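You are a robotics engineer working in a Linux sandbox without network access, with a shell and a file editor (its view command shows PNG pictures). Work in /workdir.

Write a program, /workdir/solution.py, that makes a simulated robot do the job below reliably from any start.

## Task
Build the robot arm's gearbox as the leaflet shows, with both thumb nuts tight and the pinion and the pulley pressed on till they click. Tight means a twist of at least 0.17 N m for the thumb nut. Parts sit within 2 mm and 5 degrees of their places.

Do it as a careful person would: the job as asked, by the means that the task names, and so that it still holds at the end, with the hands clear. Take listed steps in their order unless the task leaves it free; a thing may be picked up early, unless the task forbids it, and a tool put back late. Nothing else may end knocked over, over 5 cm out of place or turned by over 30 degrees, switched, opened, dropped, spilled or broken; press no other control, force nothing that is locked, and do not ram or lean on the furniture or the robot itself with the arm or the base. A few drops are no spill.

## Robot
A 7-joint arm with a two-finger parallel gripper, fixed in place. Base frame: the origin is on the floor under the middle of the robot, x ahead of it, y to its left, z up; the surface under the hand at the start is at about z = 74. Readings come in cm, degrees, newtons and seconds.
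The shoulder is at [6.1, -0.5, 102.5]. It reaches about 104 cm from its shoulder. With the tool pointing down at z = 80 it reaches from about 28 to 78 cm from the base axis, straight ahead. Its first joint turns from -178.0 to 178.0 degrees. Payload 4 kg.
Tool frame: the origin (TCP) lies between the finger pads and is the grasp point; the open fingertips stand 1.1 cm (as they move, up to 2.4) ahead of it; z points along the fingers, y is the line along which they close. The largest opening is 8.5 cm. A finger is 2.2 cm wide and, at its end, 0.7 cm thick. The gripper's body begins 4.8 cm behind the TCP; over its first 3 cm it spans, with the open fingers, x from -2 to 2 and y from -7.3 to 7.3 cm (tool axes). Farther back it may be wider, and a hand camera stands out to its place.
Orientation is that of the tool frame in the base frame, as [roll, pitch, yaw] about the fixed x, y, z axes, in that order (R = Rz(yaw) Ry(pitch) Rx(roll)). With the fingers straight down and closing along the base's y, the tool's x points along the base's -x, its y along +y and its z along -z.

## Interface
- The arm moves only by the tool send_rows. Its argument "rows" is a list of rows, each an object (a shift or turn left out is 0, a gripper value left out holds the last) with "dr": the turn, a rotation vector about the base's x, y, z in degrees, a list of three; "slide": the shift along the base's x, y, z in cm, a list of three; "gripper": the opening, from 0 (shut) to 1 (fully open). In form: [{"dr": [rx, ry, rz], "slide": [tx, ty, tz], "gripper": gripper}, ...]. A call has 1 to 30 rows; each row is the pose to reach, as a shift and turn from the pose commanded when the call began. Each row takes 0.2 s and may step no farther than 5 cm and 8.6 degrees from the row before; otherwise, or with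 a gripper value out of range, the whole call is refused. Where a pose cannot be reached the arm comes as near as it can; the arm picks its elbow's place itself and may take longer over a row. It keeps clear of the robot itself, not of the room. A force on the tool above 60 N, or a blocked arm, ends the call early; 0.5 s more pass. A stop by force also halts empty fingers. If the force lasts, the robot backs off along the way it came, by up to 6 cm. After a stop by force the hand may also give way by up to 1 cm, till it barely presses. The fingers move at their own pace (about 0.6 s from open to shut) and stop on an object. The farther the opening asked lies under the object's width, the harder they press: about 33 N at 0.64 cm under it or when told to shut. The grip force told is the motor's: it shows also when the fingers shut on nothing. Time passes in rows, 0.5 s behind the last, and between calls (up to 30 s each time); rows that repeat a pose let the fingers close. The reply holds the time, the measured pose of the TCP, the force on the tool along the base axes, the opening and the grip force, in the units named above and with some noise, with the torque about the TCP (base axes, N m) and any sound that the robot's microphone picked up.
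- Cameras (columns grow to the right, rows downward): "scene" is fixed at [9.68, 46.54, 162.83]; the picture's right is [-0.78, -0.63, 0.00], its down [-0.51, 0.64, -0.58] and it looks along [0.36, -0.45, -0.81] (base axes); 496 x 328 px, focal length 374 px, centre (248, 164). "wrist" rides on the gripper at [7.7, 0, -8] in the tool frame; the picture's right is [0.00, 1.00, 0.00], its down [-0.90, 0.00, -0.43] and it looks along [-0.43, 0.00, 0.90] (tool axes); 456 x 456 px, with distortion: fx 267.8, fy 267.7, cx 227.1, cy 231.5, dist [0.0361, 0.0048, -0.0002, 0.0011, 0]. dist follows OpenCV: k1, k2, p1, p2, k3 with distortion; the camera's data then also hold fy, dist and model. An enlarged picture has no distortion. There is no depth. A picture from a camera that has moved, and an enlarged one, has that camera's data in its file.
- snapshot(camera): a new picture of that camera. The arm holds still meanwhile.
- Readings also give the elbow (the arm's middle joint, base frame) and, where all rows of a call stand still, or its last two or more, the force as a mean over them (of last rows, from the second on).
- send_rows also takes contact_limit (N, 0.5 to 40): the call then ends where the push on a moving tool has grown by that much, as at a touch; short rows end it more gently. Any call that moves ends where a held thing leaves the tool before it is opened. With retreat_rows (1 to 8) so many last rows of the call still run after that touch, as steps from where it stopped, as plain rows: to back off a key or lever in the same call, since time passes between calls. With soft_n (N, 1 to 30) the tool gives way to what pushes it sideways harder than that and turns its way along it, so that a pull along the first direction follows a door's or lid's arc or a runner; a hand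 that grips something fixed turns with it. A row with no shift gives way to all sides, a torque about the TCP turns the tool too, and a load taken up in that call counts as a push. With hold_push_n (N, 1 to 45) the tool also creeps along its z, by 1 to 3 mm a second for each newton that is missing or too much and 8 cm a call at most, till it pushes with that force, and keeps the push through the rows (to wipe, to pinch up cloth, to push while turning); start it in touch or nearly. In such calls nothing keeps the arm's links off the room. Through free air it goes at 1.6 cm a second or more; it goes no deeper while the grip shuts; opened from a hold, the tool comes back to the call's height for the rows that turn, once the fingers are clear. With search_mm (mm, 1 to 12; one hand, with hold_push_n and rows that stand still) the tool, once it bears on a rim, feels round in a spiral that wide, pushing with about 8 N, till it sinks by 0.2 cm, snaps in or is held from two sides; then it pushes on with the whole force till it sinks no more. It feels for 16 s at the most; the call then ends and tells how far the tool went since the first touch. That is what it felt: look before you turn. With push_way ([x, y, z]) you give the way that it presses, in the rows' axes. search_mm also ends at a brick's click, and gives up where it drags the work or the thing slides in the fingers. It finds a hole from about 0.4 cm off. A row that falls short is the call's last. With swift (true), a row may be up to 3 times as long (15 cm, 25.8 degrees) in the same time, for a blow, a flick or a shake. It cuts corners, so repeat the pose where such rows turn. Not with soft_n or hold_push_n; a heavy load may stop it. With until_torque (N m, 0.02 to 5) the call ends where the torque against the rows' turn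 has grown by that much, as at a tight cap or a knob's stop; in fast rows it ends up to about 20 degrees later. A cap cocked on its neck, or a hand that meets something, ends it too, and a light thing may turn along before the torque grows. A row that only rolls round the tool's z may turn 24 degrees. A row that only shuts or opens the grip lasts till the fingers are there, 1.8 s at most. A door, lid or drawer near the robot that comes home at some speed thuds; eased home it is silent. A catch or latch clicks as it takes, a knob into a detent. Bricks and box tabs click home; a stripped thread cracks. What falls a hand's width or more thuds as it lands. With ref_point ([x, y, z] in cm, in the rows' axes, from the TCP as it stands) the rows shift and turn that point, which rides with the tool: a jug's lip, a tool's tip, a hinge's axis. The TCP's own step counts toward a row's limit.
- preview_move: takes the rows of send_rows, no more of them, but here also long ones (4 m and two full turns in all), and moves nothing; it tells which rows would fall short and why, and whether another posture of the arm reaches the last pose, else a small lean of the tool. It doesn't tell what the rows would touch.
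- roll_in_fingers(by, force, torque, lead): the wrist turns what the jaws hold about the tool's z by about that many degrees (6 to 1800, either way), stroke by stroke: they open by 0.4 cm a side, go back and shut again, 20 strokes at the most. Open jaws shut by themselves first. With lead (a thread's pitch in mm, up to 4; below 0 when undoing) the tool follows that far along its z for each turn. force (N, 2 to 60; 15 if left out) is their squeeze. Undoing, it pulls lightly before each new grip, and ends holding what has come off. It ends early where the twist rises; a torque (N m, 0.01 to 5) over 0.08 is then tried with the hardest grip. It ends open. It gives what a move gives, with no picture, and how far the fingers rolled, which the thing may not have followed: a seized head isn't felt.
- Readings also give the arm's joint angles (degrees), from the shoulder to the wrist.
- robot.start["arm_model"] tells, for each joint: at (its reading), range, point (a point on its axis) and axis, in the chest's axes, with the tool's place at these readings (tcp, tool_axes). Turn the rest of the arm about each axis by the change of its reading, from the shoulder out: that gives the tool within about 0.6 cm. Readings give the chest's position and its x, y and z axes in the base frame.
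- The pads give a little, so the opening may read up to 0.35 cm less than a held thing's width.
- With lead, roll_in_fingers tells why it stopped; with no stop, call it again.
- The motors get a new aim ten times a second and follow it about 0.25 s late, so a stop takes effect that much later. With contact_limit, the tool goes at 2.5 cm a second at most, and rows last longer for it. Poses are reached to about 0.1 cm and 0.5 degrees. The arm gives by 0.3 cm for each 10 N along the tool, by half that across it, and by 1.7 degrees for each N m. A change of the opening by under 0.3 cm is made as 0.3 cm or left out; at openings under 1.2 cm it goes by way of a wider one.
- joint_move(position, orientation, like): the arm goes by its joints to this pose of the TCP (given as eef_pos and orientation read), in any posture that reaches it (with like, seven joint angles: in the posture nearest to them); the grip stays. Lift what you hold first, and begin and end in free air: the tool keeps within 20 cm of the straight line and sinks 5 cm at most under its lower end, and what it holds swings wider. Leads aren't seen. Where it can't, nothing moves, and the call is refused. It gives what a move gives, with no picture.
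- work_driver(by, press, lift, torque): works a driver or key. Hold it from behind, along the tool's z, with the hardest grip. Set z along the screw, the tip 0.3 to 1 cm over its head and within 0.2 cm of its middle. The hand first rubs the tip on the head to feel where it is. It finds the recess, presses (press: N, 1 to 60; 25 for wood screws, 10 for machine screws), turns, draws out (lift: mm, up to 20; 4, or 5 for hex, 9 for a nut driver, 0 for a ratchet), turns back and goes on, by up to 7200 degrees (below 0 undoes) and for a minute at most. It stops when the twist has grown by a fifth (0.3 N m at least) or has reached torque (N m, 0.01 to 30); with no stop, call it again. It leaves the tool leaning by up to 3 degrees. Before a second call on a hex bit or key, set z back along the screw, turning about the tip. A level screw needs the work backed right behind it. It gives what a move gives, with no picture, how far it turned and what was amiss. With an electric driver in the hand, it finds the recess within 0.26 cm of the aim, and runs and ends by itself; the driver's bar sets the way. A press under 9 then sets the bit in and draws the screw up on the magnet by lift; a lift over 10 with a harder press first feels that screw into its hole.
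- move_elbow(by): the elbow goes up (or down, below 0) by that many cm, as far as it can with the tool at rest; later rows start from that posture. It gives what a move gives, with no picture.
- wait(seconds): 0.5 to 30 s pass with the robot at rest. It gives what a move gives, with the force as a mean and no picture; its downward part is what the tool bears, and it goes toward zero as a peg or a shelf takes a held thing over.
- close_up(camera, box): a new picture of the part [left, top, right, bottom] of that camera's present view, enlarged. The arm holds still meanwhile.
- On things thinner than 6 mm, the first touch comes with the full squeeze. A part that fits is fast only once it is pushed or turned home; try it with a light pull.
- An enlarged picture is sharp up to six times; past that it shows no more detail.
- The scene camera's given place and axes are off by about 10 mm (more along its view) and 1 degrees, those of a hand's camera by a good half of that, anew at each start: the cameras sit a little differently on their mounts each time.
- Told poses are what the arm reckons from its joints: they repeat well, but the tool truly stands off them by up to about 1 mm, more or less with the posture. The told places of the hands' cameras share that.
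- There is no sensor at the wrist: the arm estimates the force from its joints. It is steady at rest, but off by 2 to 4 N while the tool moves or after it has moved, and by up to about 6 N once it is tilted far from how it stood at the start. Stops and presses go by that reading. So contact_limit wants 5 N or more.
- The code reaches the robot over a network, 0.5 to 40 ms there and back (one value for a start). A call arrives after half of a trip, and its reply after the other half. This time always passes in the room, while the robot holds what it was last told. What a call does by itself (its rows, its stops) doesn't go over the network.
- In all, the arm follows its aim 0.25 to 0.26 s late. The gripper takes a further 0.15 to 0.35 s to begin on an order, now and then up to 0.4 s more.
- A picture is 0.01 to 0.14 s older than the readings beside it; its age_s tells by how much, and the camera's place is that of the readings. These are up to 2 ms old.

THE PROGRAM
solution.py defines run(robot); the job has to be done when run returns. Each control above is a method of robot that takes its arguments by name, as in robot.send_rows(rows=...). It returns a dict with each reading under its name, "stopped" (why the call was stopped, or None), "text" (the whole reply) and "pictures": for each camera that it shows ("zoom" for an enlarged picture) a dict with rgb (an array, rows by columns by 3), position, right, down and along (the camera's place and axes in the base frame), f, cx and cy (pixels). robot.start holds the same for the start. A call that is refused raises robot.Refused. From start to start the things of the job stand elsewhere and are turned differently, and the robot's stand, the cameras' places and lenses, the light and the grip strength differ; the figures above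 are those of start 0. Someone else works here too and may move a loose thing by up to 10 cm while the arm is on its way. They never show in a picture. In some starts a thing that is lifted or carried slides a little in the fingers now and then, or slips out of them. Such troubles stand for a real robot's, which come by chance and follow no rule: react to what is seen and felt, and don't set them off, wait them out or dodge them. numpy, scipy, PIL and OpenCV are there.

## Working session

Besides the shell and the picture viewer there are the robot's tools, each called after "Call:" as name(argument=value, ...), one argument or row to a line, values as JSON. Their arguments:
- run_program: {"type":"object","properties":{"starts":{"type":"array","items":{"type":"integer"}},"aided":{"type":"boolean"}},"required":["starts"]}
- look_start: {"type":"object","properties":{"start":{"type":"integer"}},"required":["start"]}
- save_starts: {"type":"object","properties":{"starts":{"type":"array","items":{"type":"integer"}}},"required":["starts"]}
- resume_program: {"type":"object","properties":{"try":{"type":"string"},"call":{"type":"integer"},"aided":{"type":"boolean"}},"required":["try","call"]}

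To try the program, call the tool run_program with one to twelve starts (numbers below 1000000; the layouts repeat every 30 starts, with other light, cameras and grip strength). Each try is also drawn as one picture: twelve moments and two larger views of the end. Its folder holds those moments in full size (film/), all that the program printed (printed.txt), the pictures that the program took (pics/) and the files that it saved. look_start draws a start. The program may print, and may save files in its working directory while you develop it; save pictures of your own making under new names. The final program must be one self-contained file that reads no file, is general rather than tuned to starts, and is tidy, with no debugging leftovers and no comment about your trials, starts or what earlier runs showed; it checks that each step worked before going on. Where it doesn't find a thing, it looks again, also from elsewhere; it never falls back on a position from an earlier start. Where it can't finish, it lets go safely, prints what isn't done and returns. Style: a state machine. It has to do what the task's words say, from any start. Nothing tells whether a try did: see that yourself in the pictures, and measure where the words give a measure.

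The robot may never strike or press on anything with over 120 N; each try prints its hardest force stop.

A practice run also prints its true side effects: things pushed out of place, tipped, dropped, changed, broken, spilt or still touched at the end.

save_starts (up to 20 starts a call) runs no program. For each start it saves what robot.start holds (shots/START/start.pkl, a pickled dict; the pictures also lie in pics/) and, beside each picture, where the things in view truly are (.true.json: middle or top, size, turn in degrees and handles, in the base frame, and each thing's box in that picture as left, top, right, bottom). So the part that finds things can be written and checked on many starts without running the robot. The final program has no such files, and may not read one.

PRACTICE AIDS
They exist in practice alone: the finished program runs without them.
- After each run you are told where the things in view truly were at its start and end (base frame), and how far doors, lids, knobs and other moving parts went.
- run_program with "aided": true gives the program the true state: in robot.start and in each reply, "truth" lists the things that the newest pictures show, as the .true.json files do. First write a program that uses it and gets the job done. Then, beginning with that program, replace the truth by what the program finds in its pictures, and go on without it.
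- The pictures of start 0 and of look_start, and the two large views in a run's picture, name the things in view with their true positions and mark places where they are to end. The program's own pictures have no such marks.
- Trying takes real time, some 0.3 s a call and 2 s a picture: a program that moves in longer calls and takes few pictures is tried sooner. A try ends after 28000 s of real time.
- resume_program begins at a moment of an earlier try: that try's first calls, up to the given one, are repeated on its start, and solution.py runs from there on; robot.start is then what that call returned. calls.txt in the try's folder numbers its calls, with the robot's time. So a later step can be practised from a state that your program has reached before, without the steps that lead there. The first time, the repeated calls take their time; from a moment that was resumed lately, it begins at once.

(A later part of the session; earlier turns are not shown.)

```bash
cd /workdir/dev; sed -n 521,1030p ../solution.py
```

```text
def bearing_shape():
    shape = Shape().drum(1.75, 0, 1.0, bevels=(0.06, 0.06)).bore(0.85, 0, 1.0, bevel=0.065)
    for z in (0.0, 1.0):
        shape.ring(1.49, z, weight=2.0).ring(1.11, z, weight=2.0)
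    return shape


def pulley_shape():
    shape = Shape().drum(1.7, 0, 0.15).drum(1.7, 1.27, 1.4)
    shape.drums.append((0.0, 1.48, 0.1, 1.3, (0.0, 0.0), True))
    return shape.ring(0.66, 0.0)


SHAPES = {
    "frame": frame_shape(),
    "bridge": bridge_shape(),
    "hole": Shape().ring(0.41, -0.1).ring(0.5, 0.0, weight=0.5).ring(0.85, 0.0, weight=0.3),
    "shaft": Shape().drum(0.25, BOSS - MOTOR_TOP, 0, bevels=(0, 0.07)),
    "stud": Shape().drum(0.3, -1.2, 0, bevels=(0, 0.1)),
    "rack": rack_shape(),
    "leaflet": Shape().slab((-22, -0.4, 0), (22, 0.4, 31)),
    "pinion": Shape().gear(10, 0.76, 1.16, 0, 1.4).bore(0.25, 0, 1.4, bevel=0.09),
    "axle": Shape().drum(0.4, 0, 5.8, bevels=(0.12, 0.12)).ring(0.28, 0, weight=2.0).ring(0.28, 5.8, weight=2.0),
    "double gear": Shape().gear(24, 2.16, 2.55, 0, 1.0).gear(10, 0.76, 1.16, 0.9, 2.3).bore(0.42, 0, 2.3, bevel=0.08),
    "output gear": Shape().gear(24, 2.16, 2.55, 0, 1.0).drum(0.82, 1.0, 2.7, bevels=(0, 0.07))
                          .drum(0.64, 2.7, 4.0, bevels=(0, 0.12)).ring(0.42, 0.0),
    "short spacer": Shape().drum(0.7, 0, 1.2).bore(0.42, 0, 1.2, bevel=0.08),
    "long spacer": Shape().drum(0.7, 0, 2.4).bore(0.42, 0, 2.4, bevel=0.08),
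    "pillar": Shape().drum(0.85, 0, 3.7).bore(0.335, 0, 3.7, bevel=0.1),
    "thumb nut": Shape().drum(1.08, 0.5, 1.4).drum(0.65, 0, 0.5).bore(0.32, 0, 1.4).ring(0.32, 1.4),
    "bearing": bearing_shape(),
    "pulley": pulley_shape(),
}
HEIGHTS = {kind: shape.cloud[:, 2].max() for kind, shape in SHAPES.items() if kind != "hole"}
RADII = {kind: np.hypot(*SHAPES[kind].cloud[:, :2].T).max() for kind in HEIGHTS}
RESTS = {kind: (0, 90) for kind in HEIGHTS} | {
    "double gear": (0, 90, 137, 180), "output gear": (0, 90, 123), "thumb nut": (0, 49, 90, 180),
    "pulley": (0, 90, 180), "bridge": (0,)}
SYMMETRIC = ("pinion", "axle", "short spacer", "long spacer", "pillar", "bearing")
TOOTH_PITCH = {"pinion": 36.0, "double gear": 15.0, "output gear": 15.0}


def finger_shape(opening):
    shape, tip = Shape(), tip_reach(opening)
    for side in (-1, 1):
        ys = sorted([side * (opening / 2 - 0.04), side * (opening / 2 + 1.4)])
        shape.slab((-1.25, ys[0], tip - 5.0), (1.25, ys[1], tip + 0.12))
    return shape


@lru_cache(64)
def hand_body(opening):
    """Boxes round the fingers, their links, the body, the cameras and the wrist, in tool axes."""
    shape, tip, half = Shape(), tip_reach(opening), opening / 2
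    knuckle = 6.0 + 0.16 * opening
    for wide, inner, outer, back, front in (
            (1.1, half, half + 0.75, tip - 3.8, tip),
            (0.9, half + 0.75, half + 1.45, tip - 3.8, tip - 0.5),
            (1.4, half, half + 2.6, tip - 5.6, tip - 3.7),
            (2.0, max(half - 1, 1.0), (half + 2.6 + knuckle) / 2, -4.8, tip - 5.6),
            (2.0, 0.0, knuckle, -9.0, -4.8)):
        shape.slab((-wide, inner, back), (wide, outer, front)).slab((-wide, -outer, back), (wide, -inner, front))
    shape.slab((3.5, -2.4, -12.0), (11.0, 2.4, -6.6)).slab((-6.0, -2.0, -13.0), (-3.0, 2.0, -8.3))
    shape.slab((-4.2, -4.4, -33.0), (4.2, 4.4, -7.8)).slab((3.5, -4.6, -17.0), (8.6, 4.6, -12.8))
    return Thing("hand", np.zeros(3), shape=shape)


# ---------------------------------------------------------------- pictures

class View:
    """A picture and its camera. mount holds the camera's shift and turn against its told place."""

    def __init__(self, picture, mount):
        self.rgb = np.ascontiguousarray(picture["rgb"], np.uint8)
        self.size = np.array(self.rgb.shape[1::-1])
        self.focal = np.array([picture["f"], picture.get("fy", picture["f"])], float)
        self.centre = np.array([picture["cx"], picture["cy"]], float)
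        self.dist = np.array(picture.get("dist", np.zeros(5)), float)
        self.told_eye = np.array(picture["position"], float)
        self.told_axes = Rotation.from_matrix(
            np.column_stack([picture["right"], picture["down"], picture["along"]])).as_matrix()
        self.tone = cv2.GaussianBlur(np.log(self.rgb.astype(np.float32) + 20), (0, 0), 0.8)
        self.blind = np.zeros(self.rgb.shape[:2], bool)
        self.grains = {}
        self.remount(mount)

    def remount(self, mount):
        self.eye = self.told_eye + self.told_axes @ mount[:3]
        self.axes = self.told_axes @ turn(mount[3:])

    def shrunk(self, factor):
        """The same view with fewer pixels."""
        view = copy.copy(self)
        view.size = np.round(self.size / factor).astype(int)
        view.rgb, view.tone = (cv2.resize(image, tuple(view.size), interpolation=cv2.INTER_AREA)
                               for image in (self.rgb, self.tone))
        share = view.size / self.size
        view.focal, view.centre, view.grains = self.focal * share, (self.centre + 0.5) * share - 0.5, {}
        return view

    def bend(self, flat):
        x, y = flat[..., 0], flat[..., 1]
        k1, k2, p1, p2, k3 = self.dist
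        r2 = np.minimum(x * x + y * y, 3.0)
        gain = 1 + r2 * (k1 + r2 * (k2 + r2 * k3))
        return np.stack([x * gain + 2 * p1 * x * y + p2 * (r2 + 2 * x * x),
                         y * gain + p1 * (r2 + 2 * y * y) + 2 * p2 * x * y], -1)

    def project(self, points):
        local = (np.asarray(points, float) - self.eye) @ self.axes
        flat = local[..., :2] / np.maximum(local[..., 2:], 0.5)
        return (self.bend(flat) if self.dist.any() else flat) * self.focal + self.centre

    def rays(self, pixels):
        flat = seen = (np.asarray(pixels, float) - self.centre) / self.focal
        for _ in range(6 if self.dist.any() else 0):
            flat = flat + seen - self.bend(flat)
        return unit(np.concatenate([flat, np.ones_like(flat[..., :1])], -1) @ self.axes.T)

    def meet(self, pixels, point, normal=UP):
        """Where the pixels' rays meet a plane."""
        rays = self.rays(pixels)
        return self.eye + rays * (((point - self.eye) @ normal) / (rays @ normal))[..., None]

    def shows(self, pixels, border=2):
        return ((pixels >= border) & (pixels < self.size - 1 - border)).all(-1)

    def clear(self, pixels, things=()):
        """Which pixels show the table's surroundings, and none of the things."""
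        blind = self.blind | self.cover(things, 2) if things else self.blind
        column, row = np.moveaxis(np.clip(pixels, 0, self.size - 1).astype(int), -1, 0)
        return self.shows(pixels, 4) & ~blind[row, column]

    def scale(self, point):
        """Pixels per cm at a point."""
        return self.focal[0] / max((point - self.eye) @ self.axes[:, 2], 1.0)

    def sample(self, image, pixels):
        return cv2.remap(image, pixels.astype(np.float32), None, cv2.INTER_LINEAR,
                         borderMode=cv2.BORDER_REPLICATE)

    def outline(self, points, tangents):
        """The pixels of edge points and the edges' directions there."""
        pixels = self.project(points)
        return pixels, unit(self.project(points + 1e-3 * tangents) - pixels + 1e-12)

    def cover(self, things, margin=0):
        """A mask of what the things cover, widened by some pixels."""
        mask = np.zeros(self.rgb.shape[:2], np.uint8)
        for thing in things:
            for points in thing.hulls():
                pixels = np.clip(self.project(points), -4000, 4000).round().astype(np.int32)
                cv2.fillConvexPoly(mask, cv2.convexHull(pixels), 1)
        return cv2.dilate(mask, disc(margin)) > 0

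    def grain(self, shrink):
        if shrink not in self.grains:
            small = cv2.resize(self.tone, None, fx=1 / shrink, fy=1 / shrink, interpolation=cv2.INTER_AREA)
            self.grains[shrink] = edge_grain(small)
        return self.grains[shrink]


def disc(radius):
    size = 2 * int(round(radius)) + 1
    return cv2.getStructuringElement(cv2.MORPH_ELLIPSE, (size, size))


def edge_grain(tone, clear=...):
    """Each pixel's edge direction as a doubled angle, as long as the edge is clear."""
    gx, gy = cv2.Scharr(tone, cv2.CV_32F, 1, 0) / 32, cv2.Scharr(tone, cv2.CV_32F, 0, 1) / 32
    power = (gx * gx + gy * gy).sum(2)
    floor = max(6 * float(np.median(np.append(power[clear], 0))), 4e-4)
    grain = np.dstack([(gy * gy - gx * gx).sum(2), -2 * (gx * gy).sum(2)]) / (power + floor)[..., None]
    return cv2.GaussianBlur(grain, (0, 0), 0.7)


def stencil(pixels, ways, weights):
    """Edges drawn in the manner of edge_grain, and the drawing's top left pixel."""
    corner = np.floor(pixels.min(0)).astype(int)
    cells = np.round(pixels - corner).astype(int)
    drawing = np.zeros((*(cells.max(0)[::-1] + 1), 2), np.float32)
    doubled = np.column_stack([ways[:, 0] ** 2 - ways[:, 1] ** 2, 2 * ways[:, 0] * ways[:, 1]])
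    np.add.at(drawing, (cells[:, 1], cells[:, 0]), doubled * (weights / weights.sum())[:, None])
    return drawing, corner


def match(view, guesses, reach, screens=(), normal=UP):
    """Slides each guess in a plane by up to reach; gives the one whose edges fit the picture best."""
    scale = view.scale(guesses[0].middle)
    shrink, best = max(1, round(scale / 30)), None
    grain, room = view.grain(shrink), max(1, round(reach * scale / shrink))
    for guess in guesses:
        points, tangents, weights = guess.edges(view.eye, screens)
        pixels, ways = view.outline(points, tangents)
        near = view.shows(pixels, -room * shrink)
        if near.sum() < 12:
            continue
        drawing, corner = stencil((pixels[near] + 0.5) / shrink - 0.5, ways[near], weights[near])
        size = tuple(int(n) + 2 * room for n in drawing.shape[1::-1])
        window = cv2.warpAffine(grain, np.float32([[1, 0, room - corner[0]], [0, 1, room - corner[1]]]),
                                size, flags=cv2.INTER_NEAREST)
        _, score, _, spot = cv2.minMaxLoc(cv2.matchTemplate(window, drawing, cv2.TM_CCORR))
        if best is None or score > best.score:
            anchor = points[near].mean(0)
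            pixel = view.project(anchor) + (np.array(spot) - room) * shrink
            best = guess.moved(view.meet(pixel, anchor, normal) - anchor)
            best.score = score
    return best or guesses[0].moved()


def find_edges(view, points, tangents, reach):
    """Looks across each edge for the picture's edge: its pixel, the normal and how clear it is."""
    pixels, ways = view.outline(points, tangents)
    normals = ways[:, ::-1] * [1, -1]
    steps = np.arange(-math.ceil(2 * reach) - 2, math.ceil(2 * reach) + 3) / 2
    across = pixels[:, None] + steps[:, None] * normals[:, None]
    strips = [view.sample(view.tone, across + k * ways[:, None]) for k in (-1.2, 0.0, 1.2)]
    profile = sum(strips) / 3
    slope = np.linalg.norm(profile[:, 2:] - profile[:, :-2], axis=2)
    askew = np.linalg.norm(strips[2] - strips[0], axis=2)[:, 1:-1] / 2.4
    steps = steps[1:-1]
    peaks = (slope[:, 1:-1] >= slope[:, :-2]) & (slope[:, 1:-1] > slope[:, 2:])
    merit = peaks * np.sqrt(slope[:, 1:-1]) * np.exp(-0.5 * (steps[1:-1] / reach) ** 2)
    rows, k = np.arange(len(pixels)), merit.argmax(1) + 1
    before, top, after = slope[rows, k - 1], slope[rows, k], slope[rows, k + 1]
    offset = steps[k] + np.clip(0.25 * (before - after) / np.minimum(before - 2 * top + after, -1e-9), -0.3, 0.3)
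    clear = top ** 2 / (top ** 2 + 6 * askew[rows, k] ** 2 + 0.02 ** 2)
    return pixels + offset[:, None] * normals, normals, clear * peaks.any(1) * view.shows(pixels, 3)


def refine(views, thing, slack, basis=np.eye(3), screens=(), prior=None):
    """Fits a thing to the edges in the views.

    slack tells how far it may plausibly lie from the prior: three shifts and three turns,
    along and about the columns of basis. Zero holds that freedom still.
    """
    slack, prior = np.maximum(np.array(slack, float), 1e-4), prior or thing
    for reach in (0.07, 0.05, 0.035, 0.03):
        pivot = thing.middle
        off = np.r_[(pivot - prior.middle) @ basis, turn_vector(thing.axes @ prior.axes.T) @ basis]
        rows, gaps, trust, total, agreed = [], [], [], 1e-9, 0.0
        for view in views:
            points, tangents, weights = thing.edges(view.eye, screens)
            if not len(points):
                continue
            scale = view.scale(pivot)
            found, normals, clear = find_edges(view, points, tangents, max(reach * scale, 1.5))
            pixels = view.project(points)
            motions = list(basis.T) + [np.radians(np.cross(axis, points - pivot)) for axis in basis.T]
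            unit_gap = max(0.01 * scale, 0.5)
            rows.append(np.column_stack([((view.project(points + 1e-3 * motion) - pixels) * normals).sum(1)
                                         for motion in motions]) * 1e3 / unit_gap)
            gaps.append(((found - pixels) * normals).sum(1) / unit_gap)
            trust.append(weights * clear / 6)
            total += (weights * view.shows(pixels, 3)).sum()
            agreed += (weights * clear * np.exp(-0.5 * (gaps[-1] / 1.6) ** 2)).sum()
        if not rows:
            return thing.moved()
        rows, gaps, trust, step = np.vstack(rows), np.hstack(gaps), np.hstack(trust), np.zeros(6)
        for width in (3.0, 2.0, 1.3, 1.3):
            weight = trust / (1 + ((gaps - rows @ step) / width) ** 2)
            step = np.linalg.solve((rows.T * weight) @ rows + np.diag(slack ** -2),
                                   (rows.T * weight) @ gaps - off * slack ** -2)
        thing = thing.moved(basis @ step[:3], basis @ step[3:], pivot)
        thing.score = agreed / total
    return thing


ON_TABLE = (1.0, 1.0, 0.03, 0, 0, 10.0)


def spins(thing):
    """The thing, turned through one tooth if it has teeth."""
    pitch = TOOTH_PITCH.get(thing.kind)
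    if not pitch:
        return [thing]
    return [thing.moved(twist=thing.axes[:, 2] * angle) for angle in np.arange(0, pitch, pitch / 5)]


def phase_small_teeth(view, thing, screens=()):
    """Turns a double gear by whole large teeth till its small teeth fit too."""
    if thing.kind != "double gear":
        return thing
    return match(view, [thing.moved(twist=thing.axes[:, 2] * 15 * k) for k in range(12)], 0.02, screens)


def locate(view, guess, reach, screens=()):
    """The pose of a thing that rests at the guess's height, within reach of it."""
    thing = match(view, spins(guess), reach, screens)
    thing = match(view, spins(thing), 0.15, screens)
    thing = refine([view], thing, ON_TABLE, screens=screens)
    return refine([view], phase_small_teeth(view, thing, screens), ON_TABLE, screens=screens)


def find_frame(views):
    """Finds the frame by its row of three dark holes, and tells its ends apart by its outline."""
    best = None
    for view in views:
        light = view.tone.mean(2)
        dark = cv2.morphologyEx(light, cv2.MORPH_BLACKHAT, disc(5))
        peaks = (dark == cv2.dilate(dark, disc(4))) & (dark > 0.25)
        pixels = np.argwhere(peaks)[np.argsort(-dark[peaks])[:150], ::-1].astype(float)
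        pixels = pixels[view.rays(pixels)[:, 2] < -0.5] if len(pixels) else pixels
        if len(pixels) < 3:
            continue
        spots = view.meet(pixels, (TABLE + PLATE) * UP)
        for i, j in np.argwhere(np.abs(np.linalg.norm(spots[:, None] - spots, axis=2) - 6.8) < 0.6):
            middle = (spots[i] + spots[j]) / 2
            if np.linalg.norm(spots - middle, axis=1).min() > 0.25:
                continue
            yaw, stretch = bearing_of(spots[j] - spots[i]), 6.8 / apart(spots[i], spots[j])
            beside = view.project([middle + a * heading(yaw) + b * heading(yaw + 90)
                                   for a in (-3.4, -1.7, 0, 1.7, 3.4) for b in (-1.8, 1.8)])
            if np.ptp(view.sample(light, beside[None])) > 0.6:
                continue
            middle = view.eye + (middle - view.eye) * (1 + stretch) / 2
            guess = Thing("frame", middle - AXLES[1] * heading(yaw) - PLATE * UP, turn([0, 0, yaw]))
            guess = match(view, [guess.moved(twist=UP * a, pivot=middle) for a in (-2, -1, 0, 1, 2)], 0.2)
            for _ in range(3):
                guess = refine([view], guess, (1, 1, 1, 0, 0, 3))
            if best is None or guess.score > best.score:
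                best = guess
    return best


def hole_pixels(view, frame, reach):
    """The pixels of the three axle holes' middles, or None."""
    holes = Shape()
    for x in AXLES:
        holes.ring(0.41, PLATE, x).ring(0.5, BOSS, x, 0.3).ring(0.85, BOSS, x, 0.2)
    middle = frame.world([AXLES[1], 0, PLATE])
    row = Thing("frame", frame.position, frame.axes, shape=holes)
    row = match(view, [row.moved((middle - view.eye) * grow, UP * angle, middle)
                       for grow in np.arange(-0.09, 0.091, 0.015) for angle in np.arange(-3, 3.1, 1.0)], reach)
    pixels = []
    for x in AXLES:
        hole = match(view, [Thing("hole", row.world([x, 0, BOSS]))], 0.12)
        hole = refine([view], hole, (1, 1, 0.1, 0, 0, 0))
        pixels.append(view.project(hole.world([0, 0, PLATE - BOSS])))
        if hole.score < 0.3 or not view.shows(pixels[-1], 0.45 * view.scale(hole.position)):
            return None
    return np.array(pixels)


def solve_mount(sightings, frame, mount):
    """The camera mount and the frame pose that explain the holes in all views, and each view's misfit."""
    holes = np.array([[x, 0, PLATE] for x in AXLES])

    def posed(values):
        return Thing("frame", values[6:9], turn([0, 0, values[9]]))

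    def misfit(values):
        gaps = [values[:3] / 40, values[3:6] / 40, [(values[8] - TABLE) * 0.4]]
        for view, pixels in sightings:
            view.remount(values[:6])
            points = posed(values).world(holes)
            gap = (view.project(points) - pixels) / view.scale(points[1])
            gaps += [gap.mean(0), 3 * (gap - gap.mean(0)).ravel()]
        return np.concatenate(gaps)

    fit = least_squares(misfit, np.r_[mount, frame.position, frame.yaw], loss="soft_l1", f_scale=0.04)
    return fit.x[:6], posed(fit.x), np.abs(misfit(fit.x)[7:]).reshape(len(sightings), -1).max(1)


class Eyes:
    """The wrist camera."""

    def __init__(self, robot, arm):
        self.robot, self.arm = robot, arm
        self.mount = np.zeros(6)
        self.lens = View(robot.start["pictures"]["wrist"], self.mount)
        self.place = (self.lens.told_eye - arm.position) @ arm.axes
        self.tilt = arm.axes.T @ self.lens.told_axes

    def expect(self, position, axes):
        """The camera as it would stand at a pose of the tool."""
        view = copy.copy(self.lens)
        view.told_eye, view.told_axes = position + axes @ self.place, axes @ self.tilt
        view.remount(self.mount)
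        return view

    def hand(self, view, opening):
        """The fingers, where they stood for a picture."""
        axes = view.told_axes @ self.tilt.T
        return Thing("fingers", view.told_eye - axes @ self.place, axes, shape=finger_shape(opening))

    def snapshot(self):
        """A whole picture, blind from the fingertips down."""
        view = View(self.robot.snapshot(camera="wrist")["pictures"]["wrist"], self.mount)
        tips = self.hand(view, self.arm.width).world([1.5, 0, tip_reach(self.arm.width)])
        view.blind[round(view.project(tips)[1]):] = True
        return view

    def zoom(self, point, span):
        """An enlarged picture, span wide at the point."""
        view = self.expect(self.arm.position, self.arm.axes)
        half = np.clip(view.scale(point) * span / 2, view.size.min() / 12, view.size.min() / 2 - 1)
        middle = np.clip(view.project(point), half, view.size - 1 - half)
        reply = self.robot.close_up(camera="wrist", box=np.r_[middle - half, middle + half].tolist())
        return View(reply["pictures"]["zoom"], self.mount)

    def calibrate(self, frame, room):
        """Learns how the camera sits from the frame's holes, seen from all round; gives the frame."""
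        sightings, frame = [], frame.moved([0, 0, TABLE - frame.position[2]])
        for way, height, lean, back, aside in (
                (0, 22, 0, 0, 0), (-20, 15, 0, 2, 11), (20, 15, 0, 2, -11), (135, 10, 0, 2, 0),
                (70, 28, 0, -4, 0), (0, 13, 15, 2, 0), (-30, 13, -18, 2, 0), (-60, 10, 0, 2, 0),
                (-135, 14, 0, 1, 0)):
            holes = frame.world([AXLES[1], 0, PLATE])
            yaw = azimuth(holes) + way
            place = holes + height * UP - back * heading(yaw) + aside * heading(yaw + 90)
            route = room.route(self.arm.station, (place, yaw, lean), FULL_OPENING)
            if not route or not self.arm.swing(route, FULL_OPENING):
                continue
            view = self.zoom(holes, 13.0)
            pixels = hole_pixels(view, frame, 2.5)
            if pixels is not None:
                sightings.append((view, pixels))
        while len(sightings) >= 5:
            mount, fitted, misfits = solve_mount(sightings, frame, self.mount)
            if misfits.max() < 0.15:
                self.mount = mount
                return fitted
            del sightings[misfits.argmax()]
        return None


# ---------------------------------------------------------------- room to move

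CARRY_HEIGHT = TABLE + 14.0
JAW_ROOM, TIGHT_JAW_ROOM = 1.4, 0.6
LEANS = (-37, -30, -22, -15, -8, 0, 8, 16, 24, 32, 40, 47, 53)

# How high the fingertips stand over a standing part's foot, and its width between them.
GRIPS = {
    "pinion": (0.3, 2.27), "axle": (2.8, 0.8), "double gear": (1.25, 2.27), "output gear": (1.3, 1.64),
    "short spacer": (0.3, 1.4), "long spacer": (0.9, 1.4), "pillar": (1.7, 1.7), "bridge": (0.25, 4.8),
    "thumb nut": (0.45, 2.14), "bearing": (0.5, 3.47), "pulley": (0.25, 3.36),
}
# The stretch of a toppled part that is gripped, its width there, and the tilt from which it drops onto its foot.
WAISTS = {
    "pinion": (0, 1.4, 2.25, 35), "axle": (1.5, 4.3, 0.8, 2), "double gear": (0, 1.0, 5.03, 55),
    "output gear": (0, 1.0, 5.03, 50), "short spacer": (0, 1.2, 1.4, 28), "long spacer": (0, 2.4, 1.4, 15),
    "pillar": (0.5, 3.2, 1.7, 12), "bridge": (0, 1.0, 4.8, 30), "thumb nut": (0.5, 1.4, 2.14, 20),
    "bearing": (0, 1.0, 3.47, 50), "pulley": (0, 1.4, 3.36, 42),
}


class Grasp(NamedTuple):
    cost: float
    station: tuple
    width: float
    opening: float


def upright_lean(load):
    """The lean of the hand at which the part in it stands upright."""
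    return math.degrees(math.atan2(load.axes[0, 2], -load.axes[2, 2]))


def laying(kind, axis):
    """The lean at which to set down a part held with this axis, and a cost of over 2 if it will not stand.

    A part that cannot be brought upright in one go is laid on its side.
    """
    leans, basin = np.arange(LEANS[0], LEANS[-1] + 0.1, 0.5), WAISTS[kind][3]
    cosines = axis[0] * np.sin(np.radians(leans)) - axis[2] * np.cos(np.radians(leans))
    tilts = np.degrees(np.arccos(np.clip(np.abs(cosines) if kind in SYMMETRIC else cosines, -1, 1)))
    costs = np.where(tilts <= basin, 0.6 * tilts / basin, 2 + np.minimum(np.abs(tilts - 90) / 20, 1.5))
    costs += np.abs(leans) / 150
    return leans[costs.argmin()], costs.min()


def tips_over_floor(tips, points, lean):
    """How high the fingertips' lower corners stand over the lowest of the points, all in tool axes."""
    up = hand_axes(0, lean)[2]
    return tips @ up - 1.1 * abs(up[0]) - (points @ up).min()


def finger_place(part, marks, axes, leans):
    """Where fingertips cover the marks and keep off the table at the first lean and, if they can, at the last.

    Gives the place and the share of the marks that is covered.
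    """
    middle, points = marks.mean(0), np.vstack(part.hulls()) @ axes
    shifts = np.mgrid[-2:2.01:0.05, 0:1, -0.5:1.5:0.05].reshape(3, -1).T
    depths = shifts[:, None] - (marks - middle) @ axes
    cover = np.clip(np.minimum(1.1 - np.abs(depths[..., 0]), depths[..., 2]) / 0.3, 0, 1).mean(1)
    first, last = (np.maximum(0.15 - tips_over_floor(middle @ axes + shifts, points, lean), 0) for lean in leans)
    best = np.argmax(cover - 20 * first - 0.9 * last - 0.05 * np.linalg.norm(shifts, axis=1))
    return middle + axes @ shifts[best], cover[best]


def standing_holds(part):
    """Ways (cost, fingertips' place, yaw, lean, width) to hold a part that stands."""
    tips, width = GRIPS[part.kind]
    pitch = {"bridge": 180, "pinion": 36, "double gear": 36}.get(part.kind, 10)
    for lean, yaw in itertools.product((0, 8, 16, 22, 28, 34, 40, 46, -8, -16, -22),
                                       part.yaw + np.arange(0, 360, pitch)):
        side = math.copysign(1, lean)
        corner = part.world([0, 0, tips]) - side * heading(yaw) * max(1.1 - abs(lean) / 35, 0.45)
        yield abs(lean) / 50 + 0.5 * bool(lean), corner + hand_axes(yaw, lean)[:, 0] * side * 1.1, yaw, lean, width


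def toppled_holds(part):
    """The same for a toppled part: across its axis to right it, or by its ends to lay it elsewhere."""
    low, high, width, _ = WAISTS[part.kind]
    axis, height = part.axes[:, 2], HEIGHTS[part.kind]
```

```bash
cd /workdir/dev; sed -n 1031,1540p ../solution.py
```

```text
    marks = part.world(np.outer(np.linspace(low, high, 16), UP))
    holds = [(bearing_of(axis) + way, marks, width) for way in range(0, 360, 180 if part.tilt < 176 else 20)]
    if abs(part.tilt - 90) < 12 and "gear" not in part.kind:
        marks = part.world([height / 2 * UP + 0.35 * width * heading(angle) for angle in range(0, 360, 30)])
        holds += [(bearing_of(axis) + way, marks, height) for way in (90, -90)]
    for (yaw, marks, width), lean in itertools.product(holds, LEANS):
        axes = hand_axes(yaw, lean)
        last_lean, cost = laying(part.kind, axis @ axes)
        tips, cover = finger_place(part, marks, axes, (lean, last_lean))
        if cover * (high - low) > 0.07:
            yield cost + abs(lean) / 150 - min(cover * (high - low), 0.5), tips, yaw, lean, width


class Room:
    """What is known to stand on the table, and ways for the hand that keep clear of it."""

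    def __init__(self):
        self.things = []

    def having(self, *kinds):
        return [thing for thing in self.things if thing.kind in kinds]

    def forget(self, *things):
        self.things = [thing for thing in self.things if thing not in things]

    def obstacles(self, without=()):
        """Rows of point and the berth that it is given."""
        return np.vstack([np.zeros((0, 4))] + [
            np.insert(thing.world(thing.shape.cloud), 3, 0.8 * (thing.kind == "leaflet"), axis=1)
            for thing in self.things if thing not in without])

    @staticmethod
    def clearance(obstacles, bodies, position, axes):
        """How near some bodies, given in tool axes, come to the obstacles, up to 3 cm."""
        points, nearest = (obstacles[:, :3] - position) @ axes, 3.0
        for body in bodies:
            local, (low, high) = body.local(points), body.shape.boxes
            near = ((local > low.min(0) - 4) & (local < high.max(0) + 4)).all(1)
            if near.any():
                local = local[near, None]
                gaps = np.linalg.norm(np.maximum(np.maximum(low - local, local - high), 0), axis=2).min(1)
                nearest = min(nearest, (gaps - obstacles[near, 3]).min())
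        return nearest

    def route(self, start, end, opening, load=None):
        """Stations that lead up, over everything and down to the end, or None. load is in tool axes."""
        end = (end[0], azimuth(end[0]) + wrap(end[1] - azimuth(end[0])), end[2])
        if posture(end[0], hand_axes(*end[1:])) is None:
            return None
        bodies, obstacles = [hand_body(opening)] + [load] * (load is not None), self.obstacles()
        corners = np.vstack([points for body in bodies for points in body.hulls()])
        level = CARRY_HEIGHT - min((corners @ hand_axes(0, lean)[2]).min() for lean in (start[2], end[2]))
        gaps = [self.clearance(obstacles, bodies, point, hand_axes(yaw, lean)) for point, yaw, lean in (start, end)]
        margin = min(0.5, min(gaps) - 0.15)
        if gaps[1] < 0.05:
            return None

        def free(*stations):
            return all(posture(*pose, leeway=1) is not None and self.clearance(obstacles, bodies, *pose) > margin
                       for a, b in zip(stations, stations[1:]) for pose in arc(a, b, 1.0))

        def exits(station, detours):
            point, yaw, lean = station
            over = within_reach(at_height(point, max(point[2], level)), yaw, lean)
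            ways = [[over]]
            for rise, out, aside in detours:
                place = SHOULDER + min(apart(point, SHOULDER), out) * heading(azimuth(point) + aside)
                inside = within_reach(at_height(place, max(point[2], level + rise)), yaw + aside, lean)
                ways += [[over, inside], [inside]]
            return [way for way in ways if free(station, *way)]

        if apart(start[0], end[0]) < 8 and free(start, end):
            return [end]
        for detours in ([], [(0, 58, 0), (0, 50, 0)], list(itertools.product((0, 10), (70, 54, 42), (0, 12, -12)))):
            for out, back in itertools.product(exits(start, detours), exits(end, detours)):
                if free(out[-1], back[-1]):
                    return [*out, *back[::-1], end]
        return None

    def grasps(self, part, suits=lambda yaw: True):
        """The ways in which the fingers can close on a part, the best first."""
        obstacles, found = self.obstacles([part]), []
        for cost, tips, yaw, lean, width in toppled_holds(part) if part.toppled else standing_holds(part):
            axes = hand_axes(yaw, lean)
            position = tips - axes[:, 2] * tip_reach(width)
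            if posture(position, axes) is None or posture(position + 3.5 * UP, axes) is None:
                continue
            cost += abs(wrap(yaw - azimuth(part.position))) / 300 + 1.5 * (not suits(yaw))
            for opening in (width + JAW_ROOM, width + TIGHT_JAW_ROOM):
                gap = min(self.clearance(obstacles, [hand_body(opening)], position + rise * UP, axes)
                          for rise in (0, 1.5, 3))
                if gap > 0.1:
                    found.append(Grasp(cost - min(gap, 0.8 if part.toppled else 1.5), (position, yaw, lean),
                                       width, opening))
                    break
                cost += 0.5
        return sorted(found, key=lambda grasp: grasp.cost)[:12]

    def shoves(self, part):
        """Ways (station, shift) to drag a part by its top to where it can be gripped, the best first."""
        obstacles, top, stations, found = self.obstacles([part]), at_height(part.middle, part.top), [], []

        def free(position, yaw, lean):
            return all(posture(place, hand_axes(yaw, lean)) is not None
                       and self.clearance(obstacles, [hand_body(0)], place, hand_axes(yaw, lean)) > 0.25
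                       for place in (position, position + 2.5 * UP))

        for lean, edge in ((0, 0), (0, 1), (0, -1), (12, -1), (-12, 1), (24, -1), (-24, 1), (36, -1), (46, -1)):
            for yaw in azimuth(top) + np.array(sorted(range(-150, 151, 10), key=abs)):
                stations.append((top - hand_axes(yaw, lean) @ [1.1 * edge, 0, tip_reach(0)], yaw, lean))
        stations = [station for station in stations if free(*station)]
        for distance, way in itertools.product((2.5, 4.5, 7.0), range(0, 360, 30)):
            path = np.outer(np.linspace(0, distance, 6), heading(way))
            gaps = [self.clearance(obstacles, [part], shift, np.eye(3)) for shift in path]
            if gaps[1] < min(gaps[0], 0.3) or min(gaps[2:]) < 0.3:
                continue
            station = next(((position, yaw, lean) for position, yaw, lean in stations
                            if all(free(position + shift, yaw, lean) for shift in path[::-2])), None)
            grasps = station and self.grasps(part.moved(path[-1]))
            if grasps:
                rolling = np.linalg.norm(np.cross(part.axes[:, 2], heading(way))) * part.toppled
                found.append((grasps[0].cost + distance / 6 + rolling - gaps[-1] / 6, station, path[-1]))
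        return [entry[1:] for entry in sorted(found, key=lambda entry: entry[0])]

    def free_stands(self, load, width, near):
        """Stations at which the held part is set down on a free place, the best first."""
        lean, cost = laying(load.kind, load.axes[:, 2])
        obstacles, points, found = self.obstacles(), np.vstack(load.hulls()), []
        height = max(0.15 - tips_over_floor(tip_reach(width) * UP, points, lean), 0)
        length, lying = load.axes[:, 0 if load.kind == "bridge" else 2], cost > 2 or load.kind == "bridge"
        bodies = hand_body(width + JAW_ROOM), load
        for around, out in itertools.product(range(-44, 61, 4), range(34, 66, 3)):
            place = at_height(SHOULDER + out * heading(around), TABLE + height)
            free = np.hypot(*(obstacles[:, :2] - place[:2]).T).min() - min(RADII[load.kind], 2.5)
            for way in (0, 40, -40, 90, -90, 120, -120) if place[0] > 35 and free > 1.5 else ():
                axes = hand_axes(around + way, lean)
                position = place - at_height(axes @ load.middle, (points @ axes[2]).min())
                if posture(position, axes) is None or posture(position + 6 * UP, axes) is None:
                    continue
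                gaps = [self.clearance(obstacles, [body], position, axes) for body in bodies]
                awkward = lying * (4 * abs(axes @ length @ heading(around)) + abs(out - 55) / 3)
                if min(gaps) > 1.0:
                    found.append((apart(place, near) / 20 + abs(way) / 400 + awkward - gaps[1]
                                  - min(free, 9.0 if cost > 2 else 5.0), (position, around + way, lean)))
        return [station for _, station in sorted(found, key=lambda entry: entry[0])[:12]]


# ---------------------------------------------------------------- finding things

def paleness(views, sheet):
    """How much of the sheet's lower part is seen to be paler than wood, less how much is not."""
    points, votes = sheet.shape.cloud, 0.0
    points = sheet.world(points[(points[:, 1] < 0) & (points[:, 2] < 12)])
    for view in views:
        pixels = view.project(points)
        tones = view.sample(view.tone, pixels[None])[0]
        votes += (np.clip(0.3 - tones[:, 0] + tones[:, 2], -0.1, 0.1) * view.clear(pixels)).sum()
    return votes


def find_leaflet(views):
    """The leaning sheet, from print that two views share, as a list that may be empty."""
    sift, marks, points = cv2.SIFT_create(contrastThreshold=0.03), [], [np.zeros((0, 3))]
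    for view in views:
        keys, codes = sift.detectAndCompute(cv2.cvtColor(view.rgb, cv2.COLOR_RGB2GRAY), np.uint8(~view.blind))
        if len(keys) > 2:
            marks.append((view.eye, view.rays([key.pt for key in keys]), codes))
    for (eye, rays, codes), (other_eye, other_rays, other_codes) in itertools.combinations(marks, 2):
        pairs = np.array([(a.queryIdx, a.trainIdx) for a, b in cv2.BFMatcher().knnMatch(codes, other_codes, k=2)
                          if a.distance < 0.85 * b.distance], int).reshape(-1, 2)
        first, second = rays[pairs[:, 0]], other_rays[pairs[:, 1]]
        normals = np.cross(first, second)
        sines = np.linalg.norm(normals, axis=1) + 1e-9
        depths = (np.cross(other_eye - eye, second) * normals).sum(1) / sines ** 2
        good = (np.abs(normals @ (other_eye - eye)) < 0.3 * sines) & (sines > 0.15) & (depths > 10) & (depths < 90)
        points.append(eye + first[good] * depths[good, None])
    points = np.vstack(points)
    points = points[(points[:, 2] > TABLE + 1.5) & (points[:, 2] < TABLE + 32)]
    if len(points) < 15:
        return []
    trios = points[np.random.default_rng(0).integers(len(points), size=(3000, 3))]
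    normals = unit(np.cross(trios[:, 1] - trios[:, 0], trios[:, 2] - trios[:, 0]) + 1e-9)
    members = np.abs(normals @ points.T - (normals * trios[:, 0]).sum(1)[:, None]) < 0.4
    members &= np.linalg.norm(points - trios[:, :1], axis=2) < 40
    members = members[(members.sum(1) * (np.abs(np.abs(normals[:, 2]) - 0.48) < 0.14)).argmax()]
    if members.sum() < 15:
        return []
    middle = points[members].mean(0)
    normal = np.linalg.svd(points[members] - middle, full_matrices=False)[2][2]
    normal *= np.sign(normal[2])
    across = unit(np.cross(UP, normal))
    slope = np.cross(normal, across)
    sheet = Thing("leaflet", middle + slope * (TABLE - middle[2]) / slope[2], np.column_stack([across, -normal, slope]))
    sheet = max((sheet.moved(across * shift) for shift in np.arange(-18, 18, 0.5)),
                key=lambda guess: paleness(views, guess))
    return [sheet] if paleness(views, sheet) > 0 else []


def find_flat(views, thing, top, others=()):
    """Finds a large thing anywhere on the table by the edges of its face at the height top."""
    scale, corner = 5.0, np.array([15.0, -65.0, TABLE + top])
    grid = corner + np.mgrid[:450, :750].T @ np.eye(3)[:2] / scale
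    total, count = np.zeros((*grid.shape[:2], 2), np.float32), np.zeros(grid.shape[:2], np.float32)
    for view in views:
        pixels = view.project(grid)
        clear = view.clear(pixels, others)
        total += edge_grain(view.sample(view.tone, pixels), clear) * clear[..., None]
        count += clear
    grain = total / np.maximum(count, 1)[..., None]
    lines = thing.shape.edges(np.array([0, 0, 200.0]))
    lines, found = lines[np.abs(lines[:, 2] - top) < 0.55], []
    for yaw in range(0, 360, 3):
        spin = turn(UP * yaw)
        drawing, origin = stencil((lines[:, :3] @ spin.T)[:, :2] * scale, (lines[:, 3:6] @ spin.T)[:, :2], lines[:, 6])
        _, score, _, spot = cv2.minMaxLoc(cv2.matchTemplate(grain, drawing, cv2.TM_CCORR))
        place = at_height(corner[:2] + (spot - origin) / scale, TABLE)
        found.append(Thing(thing.kind, place, spin, score, thing.shape))
    best = max(found, key=lambda guess: guess.score)
    fitted = refine([view for view in views if view.shows(view.project(best.middle))], best, (1, 1, 0, 0, 0, 3))
    fitted.score = (fitted.score + best.score) / 2
    return fitted


def find_moved(views, gearbox, others):
    """Finds the gearbox anywhere on the table, by the outline of its uppermost plate."""
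    bridged = any(piece.kind == "bridge" for piece in gearbox.pieces())
    side, top = (2.4, PLATE + 4.7) if bridged else (3.2, PLATE)
    deck = Thing("deck", np.zeros(3), shape=Shape().slab((-10.4, -side, top - 1), (10.4, side, top)))
    deck, fits = find_flat(views, deck, top, others), []
    for flip in (0, 180):
        box = Thing("frame", at_height(deck.position, gearbox.position[2]), turn(UP * (deck.yaw + flip)),
                    shape=gearbox.shape)
        fits += [refine(views, match(view, [box], 1.5), (1, 1, 0, 0, 0, 3)) for view in views]
    return max(fits, key=lambda box: box.score)


def find_spots(view, known):
    """Places on the table where something stands out from the wood, and how wide it is."""
    ground = np.log(cv2.medianBlur(view.rgb, 61).astype(np.float32) + 20)
    change = view.tone - ground
    shade = change.mean(2)
    strength = np.hypot(np.linalg.norm(change - shade[..., None], axis=2) / 0.11, shade / 0.42)
    odd = (strength > 1) & ~view.blind & ~view.cover(known, 3)
    odd = cv2.morphologyEx(np.uint8(odd), cv2.MORPH_CLOSE, disc(1))
    count, labels, stats, _ = cv2.connectedComponentsWithStats(odd)
    spots = []
    for k in range(1, count):
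        pixels = np.argwhere(labels == k)[:, ::-1]
        weights = strength[pixels[:, 1], pixels[:, 0]] ** 3
        pixel = weights @ pixels / weights.sum()
        if stats[k, 4] >= 10 and view.rays(pixel)[2] < -0.55:
            point = view.meet(pixel, (TABLE + 1) * UP)
            if 24 < point[0] < 102 and -60 < point[1] < 85:
                spots.append((point, math.sqrt(stats[k, 4]) / view.scale(point), np.cbrt(weights.max())))
    return spots


# Each part's colour (log red over green, log blue over green), and how well its edges fit at best.
LOOKS = {
    "pinion": (1.05, 0.0, 0.45), "double gear": (-0.8, -0.55, 0.4), "output gear": (0.5, -0.95, 0.4),
    "short spacer": (-0.32, 0.39, 0.78), "long spacer": (0.22, -1.1, 0.73), "pillar": (0.06, -0.12, 0.8),
    "thumb nut": (0.21, -0.6, 0.6), "bearing": (0.12, -0.22, 0.8), "pulley": (0.4, 0.7, 0.7),
    "axle": (0.2, -0.25, 0.62),
}


def edge_likeness(thing):
    return min(thing.score / (LOOKS[thing.kind][2] if thing.kind in LOOKS else 0.7), 1.15)


def likeness(view, thing):
    """About 1 where the picture shows the thing's edges and colour, 0 or less where it does not."""
    if thing.kind in ("bridge", "bearing", "axle") and thing.position[2] > TABLE + 0.2 or thing.kind == "bridge":
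        return edge_likeness(thing)
    inside = cv2.erode(np.uint8(view.cover([thing])), disc(0.06 * view.scale(thing.middle))) > 0
    if not inside.any():
        return 0.0
    red, green, blue = np.median(view.tone[inside], 0)
    colour = LOOKS[thing.kind][:2]
    off = math.hypot(red - green - colour[0], blue - green - colour[1])
    return edge_likeness(thing) - max(off - 0.15 - 0.2 * math.hypot(*colour), 0) * 2


def identify(view, point):
    """The part that stands near a point of the table, or None."""
    fits = [locate(view, Thing(kind, at_height(point, TABLE)), 1.8) for kind in LOOKS if kind != "axle"]
    merits = [likeness(view, thing) for thing in fits]
    return fits[np.argmax(merits)] if max(merits) > 0.62 else None


# ---------------------------------------------------------------- parts that have fallen

# The colours of the parts that take a tinge from the table while they stand on it.
GREYS = {"axle": (0.02, -0.03), "pillar": (0.02, -0.04), "bearing": (0.04, -0.06), "bridge": (0.03, -0.08)}


def tint(tone, kind):
    """How well each pixel has the kind's colour, from 0 to 1."""
    red, green, blue = np.moveaxis(tone, -1, 0)
    colour = GREYS.get(kind) or 1.12 * np.array(LOOKS[kind][:2])
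    off = np.hypot(red - green - colour[0], blue - green - colour[1]) / (0.16 + 0.36 * math.hypot(*colour))
    dark = np.clip((np.percentile(green, 70) - green) / 0.6, 0, 1) if kind == "pillar" else 1
    return np.float32(np.exp(-off ** 2) * dark)


def gleam(view, point):
    """Where the view shows a narrow bright streak, as an axle has along its back, from 0 to 1."""
    scale = view.scale(point)
    streak = cv2.morphologyEx(view.tone.mean(2), cv2.MORPH_TOPHAT, disc(0.3 * scale))
    return cv2.dilate(np.clip(streak / 0.3 - 0.15, 0, 1), disc(0.2 * scale))


def silhouette(view, thing, radius):
    """A drawing round the thing's middle: its outline's grain, and its inside against its surroundings."""
    mask = np.zeros((2 * radius + 1,) * 2, np.uint8)
    for points in thing.hulls():
        pixels = np.int32(16 * (view.project(points) - view.project(thing.middle) + radius))
        cv2.fillConvexPoly(mask, cv2.convexHull(pixels), 1, shift=4)
    mask = np.float32(cv2.erode(mask, disc(1)) + mask) / 2
    gx, gy = (cv2.Sobel(cv2.GaussianBlur(mask, (0, 0), 0.5), cv2.CV_32F, k, 1 - k) for k in (1, 0))
    slope, around = np.hypot(gx, gy) + 1e-6, cv2.dilate(mask, disc(3)) - mask
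    grain = np.dstack([gy * gy - gx * gx, -2 * gx * gy]) / slope[..., None] / slope.sum()
    return np.dstack([grain, mask / mask.sum() - around / around.sum()])


def line_drawing(view, thing, radius):
    """The same with all edges in place of the outline."""
    drawing, (points, tangents, weights) = silhouette(view, thing, radius), thing.edges(view.eye)
    pixels, ways = view.outline(points, tangents)
    edges, (left, top) = stencil(np.clip(pixels - view.project(thing.middle) + radius, 0, 2 * radius), ways, weights)
    drawing *= np.float32([0, 0, 0.1 if thing.kind in GREYS else 0.4])
    drawing[top:top + edges.shape[0], left:left + edges.shape[1], :2] = edges
    return drawing


def match_in_space(views, guesses, reach, scale, draw, known):
    """Slides guesses with one middle through space; gives the one that fits all views best.

    The views are brought to scale pixels a cm, and what the known things explain is left out.
    """
    middle, kind, layers, best = guesses[0].middle, guesses[0].kind, [], None
    grid = np.stack(np.meshgrid(*[np.arange(-r, r + 1e-6, 1 / scale, np.float32) for r in reach]), -1)
    grid = grid[grid[..., 2] > TABLE + 0.2 - middle[2]] + middle
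    taken = np.any([thing.shape.contains(thing.local(grid - 0.25 * UP)) for thing in known], 0)
    grid = grid if np.all(taken) or not known else grid[~taken]
    radius = math.ceil(1.15 * scale * guesses[0].shape.ball[1]) + 4
    for view in views:
        view = view.shrunk(max(view.scale(middle) / scale, 1))
        clues = np.dstack([view.grain(1), tint(view.tone, kind)])
        if kind == "axle":
            clues[..., 2] *= 0.5 + gleam(view, middle)
        clues[view.cover([thing for thing in known if thing.kind == kind])] = 0
        for thing in known:
            pixels = view.project(thing.edges(view.eye, [other for other in known if other is not thing])[0])
            for column, row in pixels[view.shows(pixels, 1)].round().astype(int):
                clues[row - 1:row + 2, column - 1:column + 2, :2] = 0
        column, row = np.clip(view.project(grid).round().astype(int), 0, view.size - 1).T
        layers.append((view, np.pad(clues, [(radius, radius)] * 2 + [(0, 0)]), row * view.size[0] + column))
    for guess in guesses:
        scores = sum(cv2.matchTemplate(clues, draw(view, guess, radius), cv2.TM_CCORR).ravel()[cells]
                     for view, clues, cells in layers) / len(views)
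        if best is None or scores.max() > best.score:
            best = guess.moved(grid[scores.argmax()] - middle)
            best.score = scores.max()
    return best


def find_fallen(views, kind, point, levels, known):
    """The part near a point, at rest on one of the levels or propped up anyhow, with its likeness as its score."""
    def posed(tilts, level=None):
        step = {"axle": 6, "bridge": 4}.get(kind, 15)
        things = [Thing(kind, point - axes @ SHAPES[kind].ball[0], axes) for tilt in tilts
                  for yaw in (np.arange(0, 360, step) if tilt % 180 or kind == "bridge" else [0])
                  for axes in [turn(UP * yaw) @ turn([0, tilt, 0])]]
        return things if level is None else [thing.moved(UP * (level - thing.floor)) for thing in things]

    def mean_over(thing, measure):
        return np.mean(np.hstack([measure(view)[view.cover([thing])] for view in views] + [0]))

    def settle(guesses, reach, slack):
        guesses = [spin.moved(guess.middle - spin.middle) for guess in guesses for spin in spins(guess)]
        thing = match_in_space(views, guesses, reach, 10 if kind == "bridge" else 20, line_drawing, known)
        drawn, thing = thing.score, phase_small_teeth(views[0], thing, known)
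        for _ in range(2):
            thing = refine(views, thing, slack, screens=known)
        shown, whole = (sum(len(thing.edges(view.eye, screens)[0]) for view in views) for screens in (known, ()))
        thing.score = (0.5 * drawn + thing.score) / (1.5 * LOOKS[kind][2] if kind in LOOKS else 1.0)
        thing.score *= min(2.5 * shown / whole, 1)
        if kind != "axle":
            thing.score -= 1.6 * max(0.42 - mean_over(thing, lambda view: tint(view.tone, kind)), 0)
        elif thing.toppled:
            thing.score += 0.6 * min(mean_over(thing, lambda view: gleam(view, point)) - 0.3, 0.3)
        else:
            thing.score *= 1.15 if thing.floor < TABLE + 0.2 else 1.4
        return thing

    scale, wide = (4.0, 6) if kind == "bridge" else (np.clip(14 / SHAPES[kind].ball[1], 6.5, 10), 3)
    fits = []
    for level, tilt in itertools.product(levels, RESTS[kind]):
        guesses, reach = posed([tilt], level), (wide, wide, 0)
        if len(guesses) > 1:
            rough = match_in_space(views, guesses, reach, scale, silhouette, known)
            guesses, reach = [rough.moved(twist=UP * a, pivot=rough.middle) for a in range(-8, 9, 2)], (0.3, 0.3, 0)
        fits.append(settle(guesses, reach, (1, 1, 0.03, 0.3, 0.3, 10)))
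    tilts = (0, 10, 20, 30) if kind == "bridge" else (0, 20, 45, 70, 90, 120, 140, 160)[:5 if kind in SYMMETRIC else 8]
    rough = match_in_space(views, posed(tilts), (wide, wide, 4.5), scale, silhouette, known)
    rough = match_in_space(views, [rough.moved(twist=rough.axes @ [a, b, 0], pivot=rough.middle)
                                   for a in range(-12, 13, 4) for b in range(-12, 13, 4)],
                           (0.4, 0.4, 0.6), 2 * scale, silhouette, known)
    flips = [rough, rough.moved(twist=180 * rough.axes[:, 2], pivot=rough.middle)][:1 + (kind == "bridge")]
    fits.append(settle(flips, (0.3, 0.3, 0.4), (1, 1, 1, 8, 8, 10)))
    fits[-1].score *= 0.88
    return max(fits, key=lambda thing: thing.score).foot_down()


def tinted_spots(view, kind, known):
    """Places where the view shows a patch of the kind's colour and size that is not explained."""
    colour = tint(view.tone, kind)
    masks = [thing for thing in known if kind in GREYS or thing.kind in (kind, "leaflet", "frame")]
    odd = (colour - np.median(colour) > 0.3) & ~view.blind & ~view.cover(masks, 2)
    _, _, stats, pixels = cv2.connectedComponentsWithStats(cv2.morphologyEx(np.uint8(odd), cv2.MORPH_CLOSE, disc(1)))
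    usual, spots = {"axle": 4.5, "bridge": 90.0}.get(kind, 3 * RADII[kind] ** 2), []
    for area, pixel in zip(stats[1:, 4], pixels[1:]):
        if view.rays(pixel)[2] < -0.55:
            point = view.meet(pixel, (TABLE + 1) * UP)
            misfit = abs(math.log(area / view.scale(point) ** 2 / usual))
            if misfit < 1.7 and 20 < apart(point, SHOULDER) < 92:
                spots.append((misfit, point))
    return [point for _, point in sorted(spots, key=lambda spot: spot[0])[:3]]

# ---------------------------------------------------------------- the job

@dataclass
class Step:
    """A part of the leaflet. Heights are those of its foot over the frame's."""
    name: str
    kind: str
    x: float                # its place along the frame
    seat: float             # its height at home
    peg: str                # what it goes onto or into
    entry: float            # its height where it first meets that
    slide: float = 0.0      # the last bit that it slides by itself, where the fingers have no room
    meshes: str = None      # the gear whose small teeth it meets
    pressed: bool = False

    @property
    def fastened(self):
        return self.pressed or self.kind == "thumb nut"


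STEPS = [
    Step("pinion", "pinion", MOTOR, BOSS, "shaft", MOTOR_TOP, pressed=True),
    Step("axle 1", "axle", AXLES[0], AXLE_FOOT, "hole", BOSS),
    Step("axle 2", "axle", AXLES[1], AXLE_FOOT, "hole", BOSS),
    Step("axle 3", "axle", AXLES[2], AXLE_FOOT, "hole", BOSS),
    Step("gear on axle 1", "double gear", AXLES[0], BOSS, "axle 1", AXLE_TOP, meshes="pinion"),
    Step("spacer on axle 2", "short spacer", AXLES[1], BOSS, "axle 2", AXLE_TOP, slide=0.9),
    Step("spacer on axle 3", "long spacer", AXLES[2], BOSS, "axle 3", AXLE_TOP),
    Step("gear on axle 2", "double gear", AXLES[1], BOSS + 1.2, "axle 2", AXLE_TOP, meshes="gear on axle 1"),
    Step("spacer on axle 1", "short spacer", AXLES[0], BOSS + 2.3, "axle 1", AXLE_TOP),
    Step("output gear", "output gear", AXLES[2], BOSS + 2.4, "axle 3", AXLE_TOP, meshes="gear on axle 2"),
    Step("pillar 1", "pillar", STUDS[0], PLATE, "stud", STUD_TOP),
    Step("pillar 2", "pillar", STUDS[1], PLATE, "stud", STUD_TOP),
    Step("bridge", "bridge", 0.0, PLATE + 3.7, "frame", STUD_TOP),
    Step("thumb nut 1", "thumb nut", STUDS[0], PLATE + 4.7, "stud", STUD_TOP, slide=0.5),
    Step("thumb nut 2", "thumb nut", STUDS[1], PLATE + 4.7, "stud", STUD_TOP, slide=0.5),
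    Step("bearing", "bearing", AXLES[2], PLATE + 4.2, "output gear", BOSS + 5.1),
    Step("pulley", "pulley", AXLES[2], BOSS + 5.2, "output gear", BOSS + 6.4, pressed=True),
]

# Lookouts over the table: azimuth, distance from the shoulder, and lean of the hand.
LOOKOUTS = [(-24, 36, 11), (6, 36, 11), (38, 36, 11), (48, 56, 23), (26, 56, 23), (4, 56, 23), (-18, 56, 23)]
MORE_LOOKOUTS = [(-38, 50, 20), (-8, 46, 16), (16, 46, 16), (60, 42, 14), (64, 58, 26), (36, 62, 32), (-28, 62, 32)]
NUT_TORQUE, LAST_TURN = 0.2, 16
SETBACKS = 14
LIKELY = 0.64
LEDGES = {"frame": (PLATE,), "bridge": (1.0,), "rack": (1.8, RACK_FLOOR)}
FIRM_GRIP = (0.5, 0.5, 0.02, 0.2, 0.3, 10.0)
SINKING = (0, 0.1, 0.5, 0, 0, 10.0)


def lookouts_near(point):
    return [(azimuth(point) + aside, np.clip(apart(point, SHOULDER) - 4, 34, 60), 16) for aside in (0, 20, -20)]


class Builder:
    """The state machine. Each state is a method that does its work and gives the next state."""

    def __init__(self, robot):
        self.robot, self.arm, self.room = robot, Arm(robot), Room()
        self.eyes = Eyes(robot, self.arm)
        self.gearbox, self.fitted, self.doubts = None, {}, []
        self.part = None          # the step's part as it stands before it is picked
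        self.load = None          # the part in the fingers, in tool axes
        self.goal = None          # where the arm is to bring it
        self.placed = None        # the part on the gearbox, till it is checked
        self.missed_at = None     # where the part was lost
        self.finds = []           # what the search has taken for it since it was last held
        self.width = self.clicks = self.fastenings = self.setbacks = 0
        self.fast = self.gearbox_sought = False

    def run(self):
        state = self.survey
        while state:
            try:
                state = state()
            except (Trouble, self.robot.Refused, ValueError, cv2.error) as trouble:
                print(f"{self.step.name if self.step else 'end'}: {trouble}")
                self.setbacks += 1
                state = self.recover if self.setbacks <= SETBACKS + 3 else None
```

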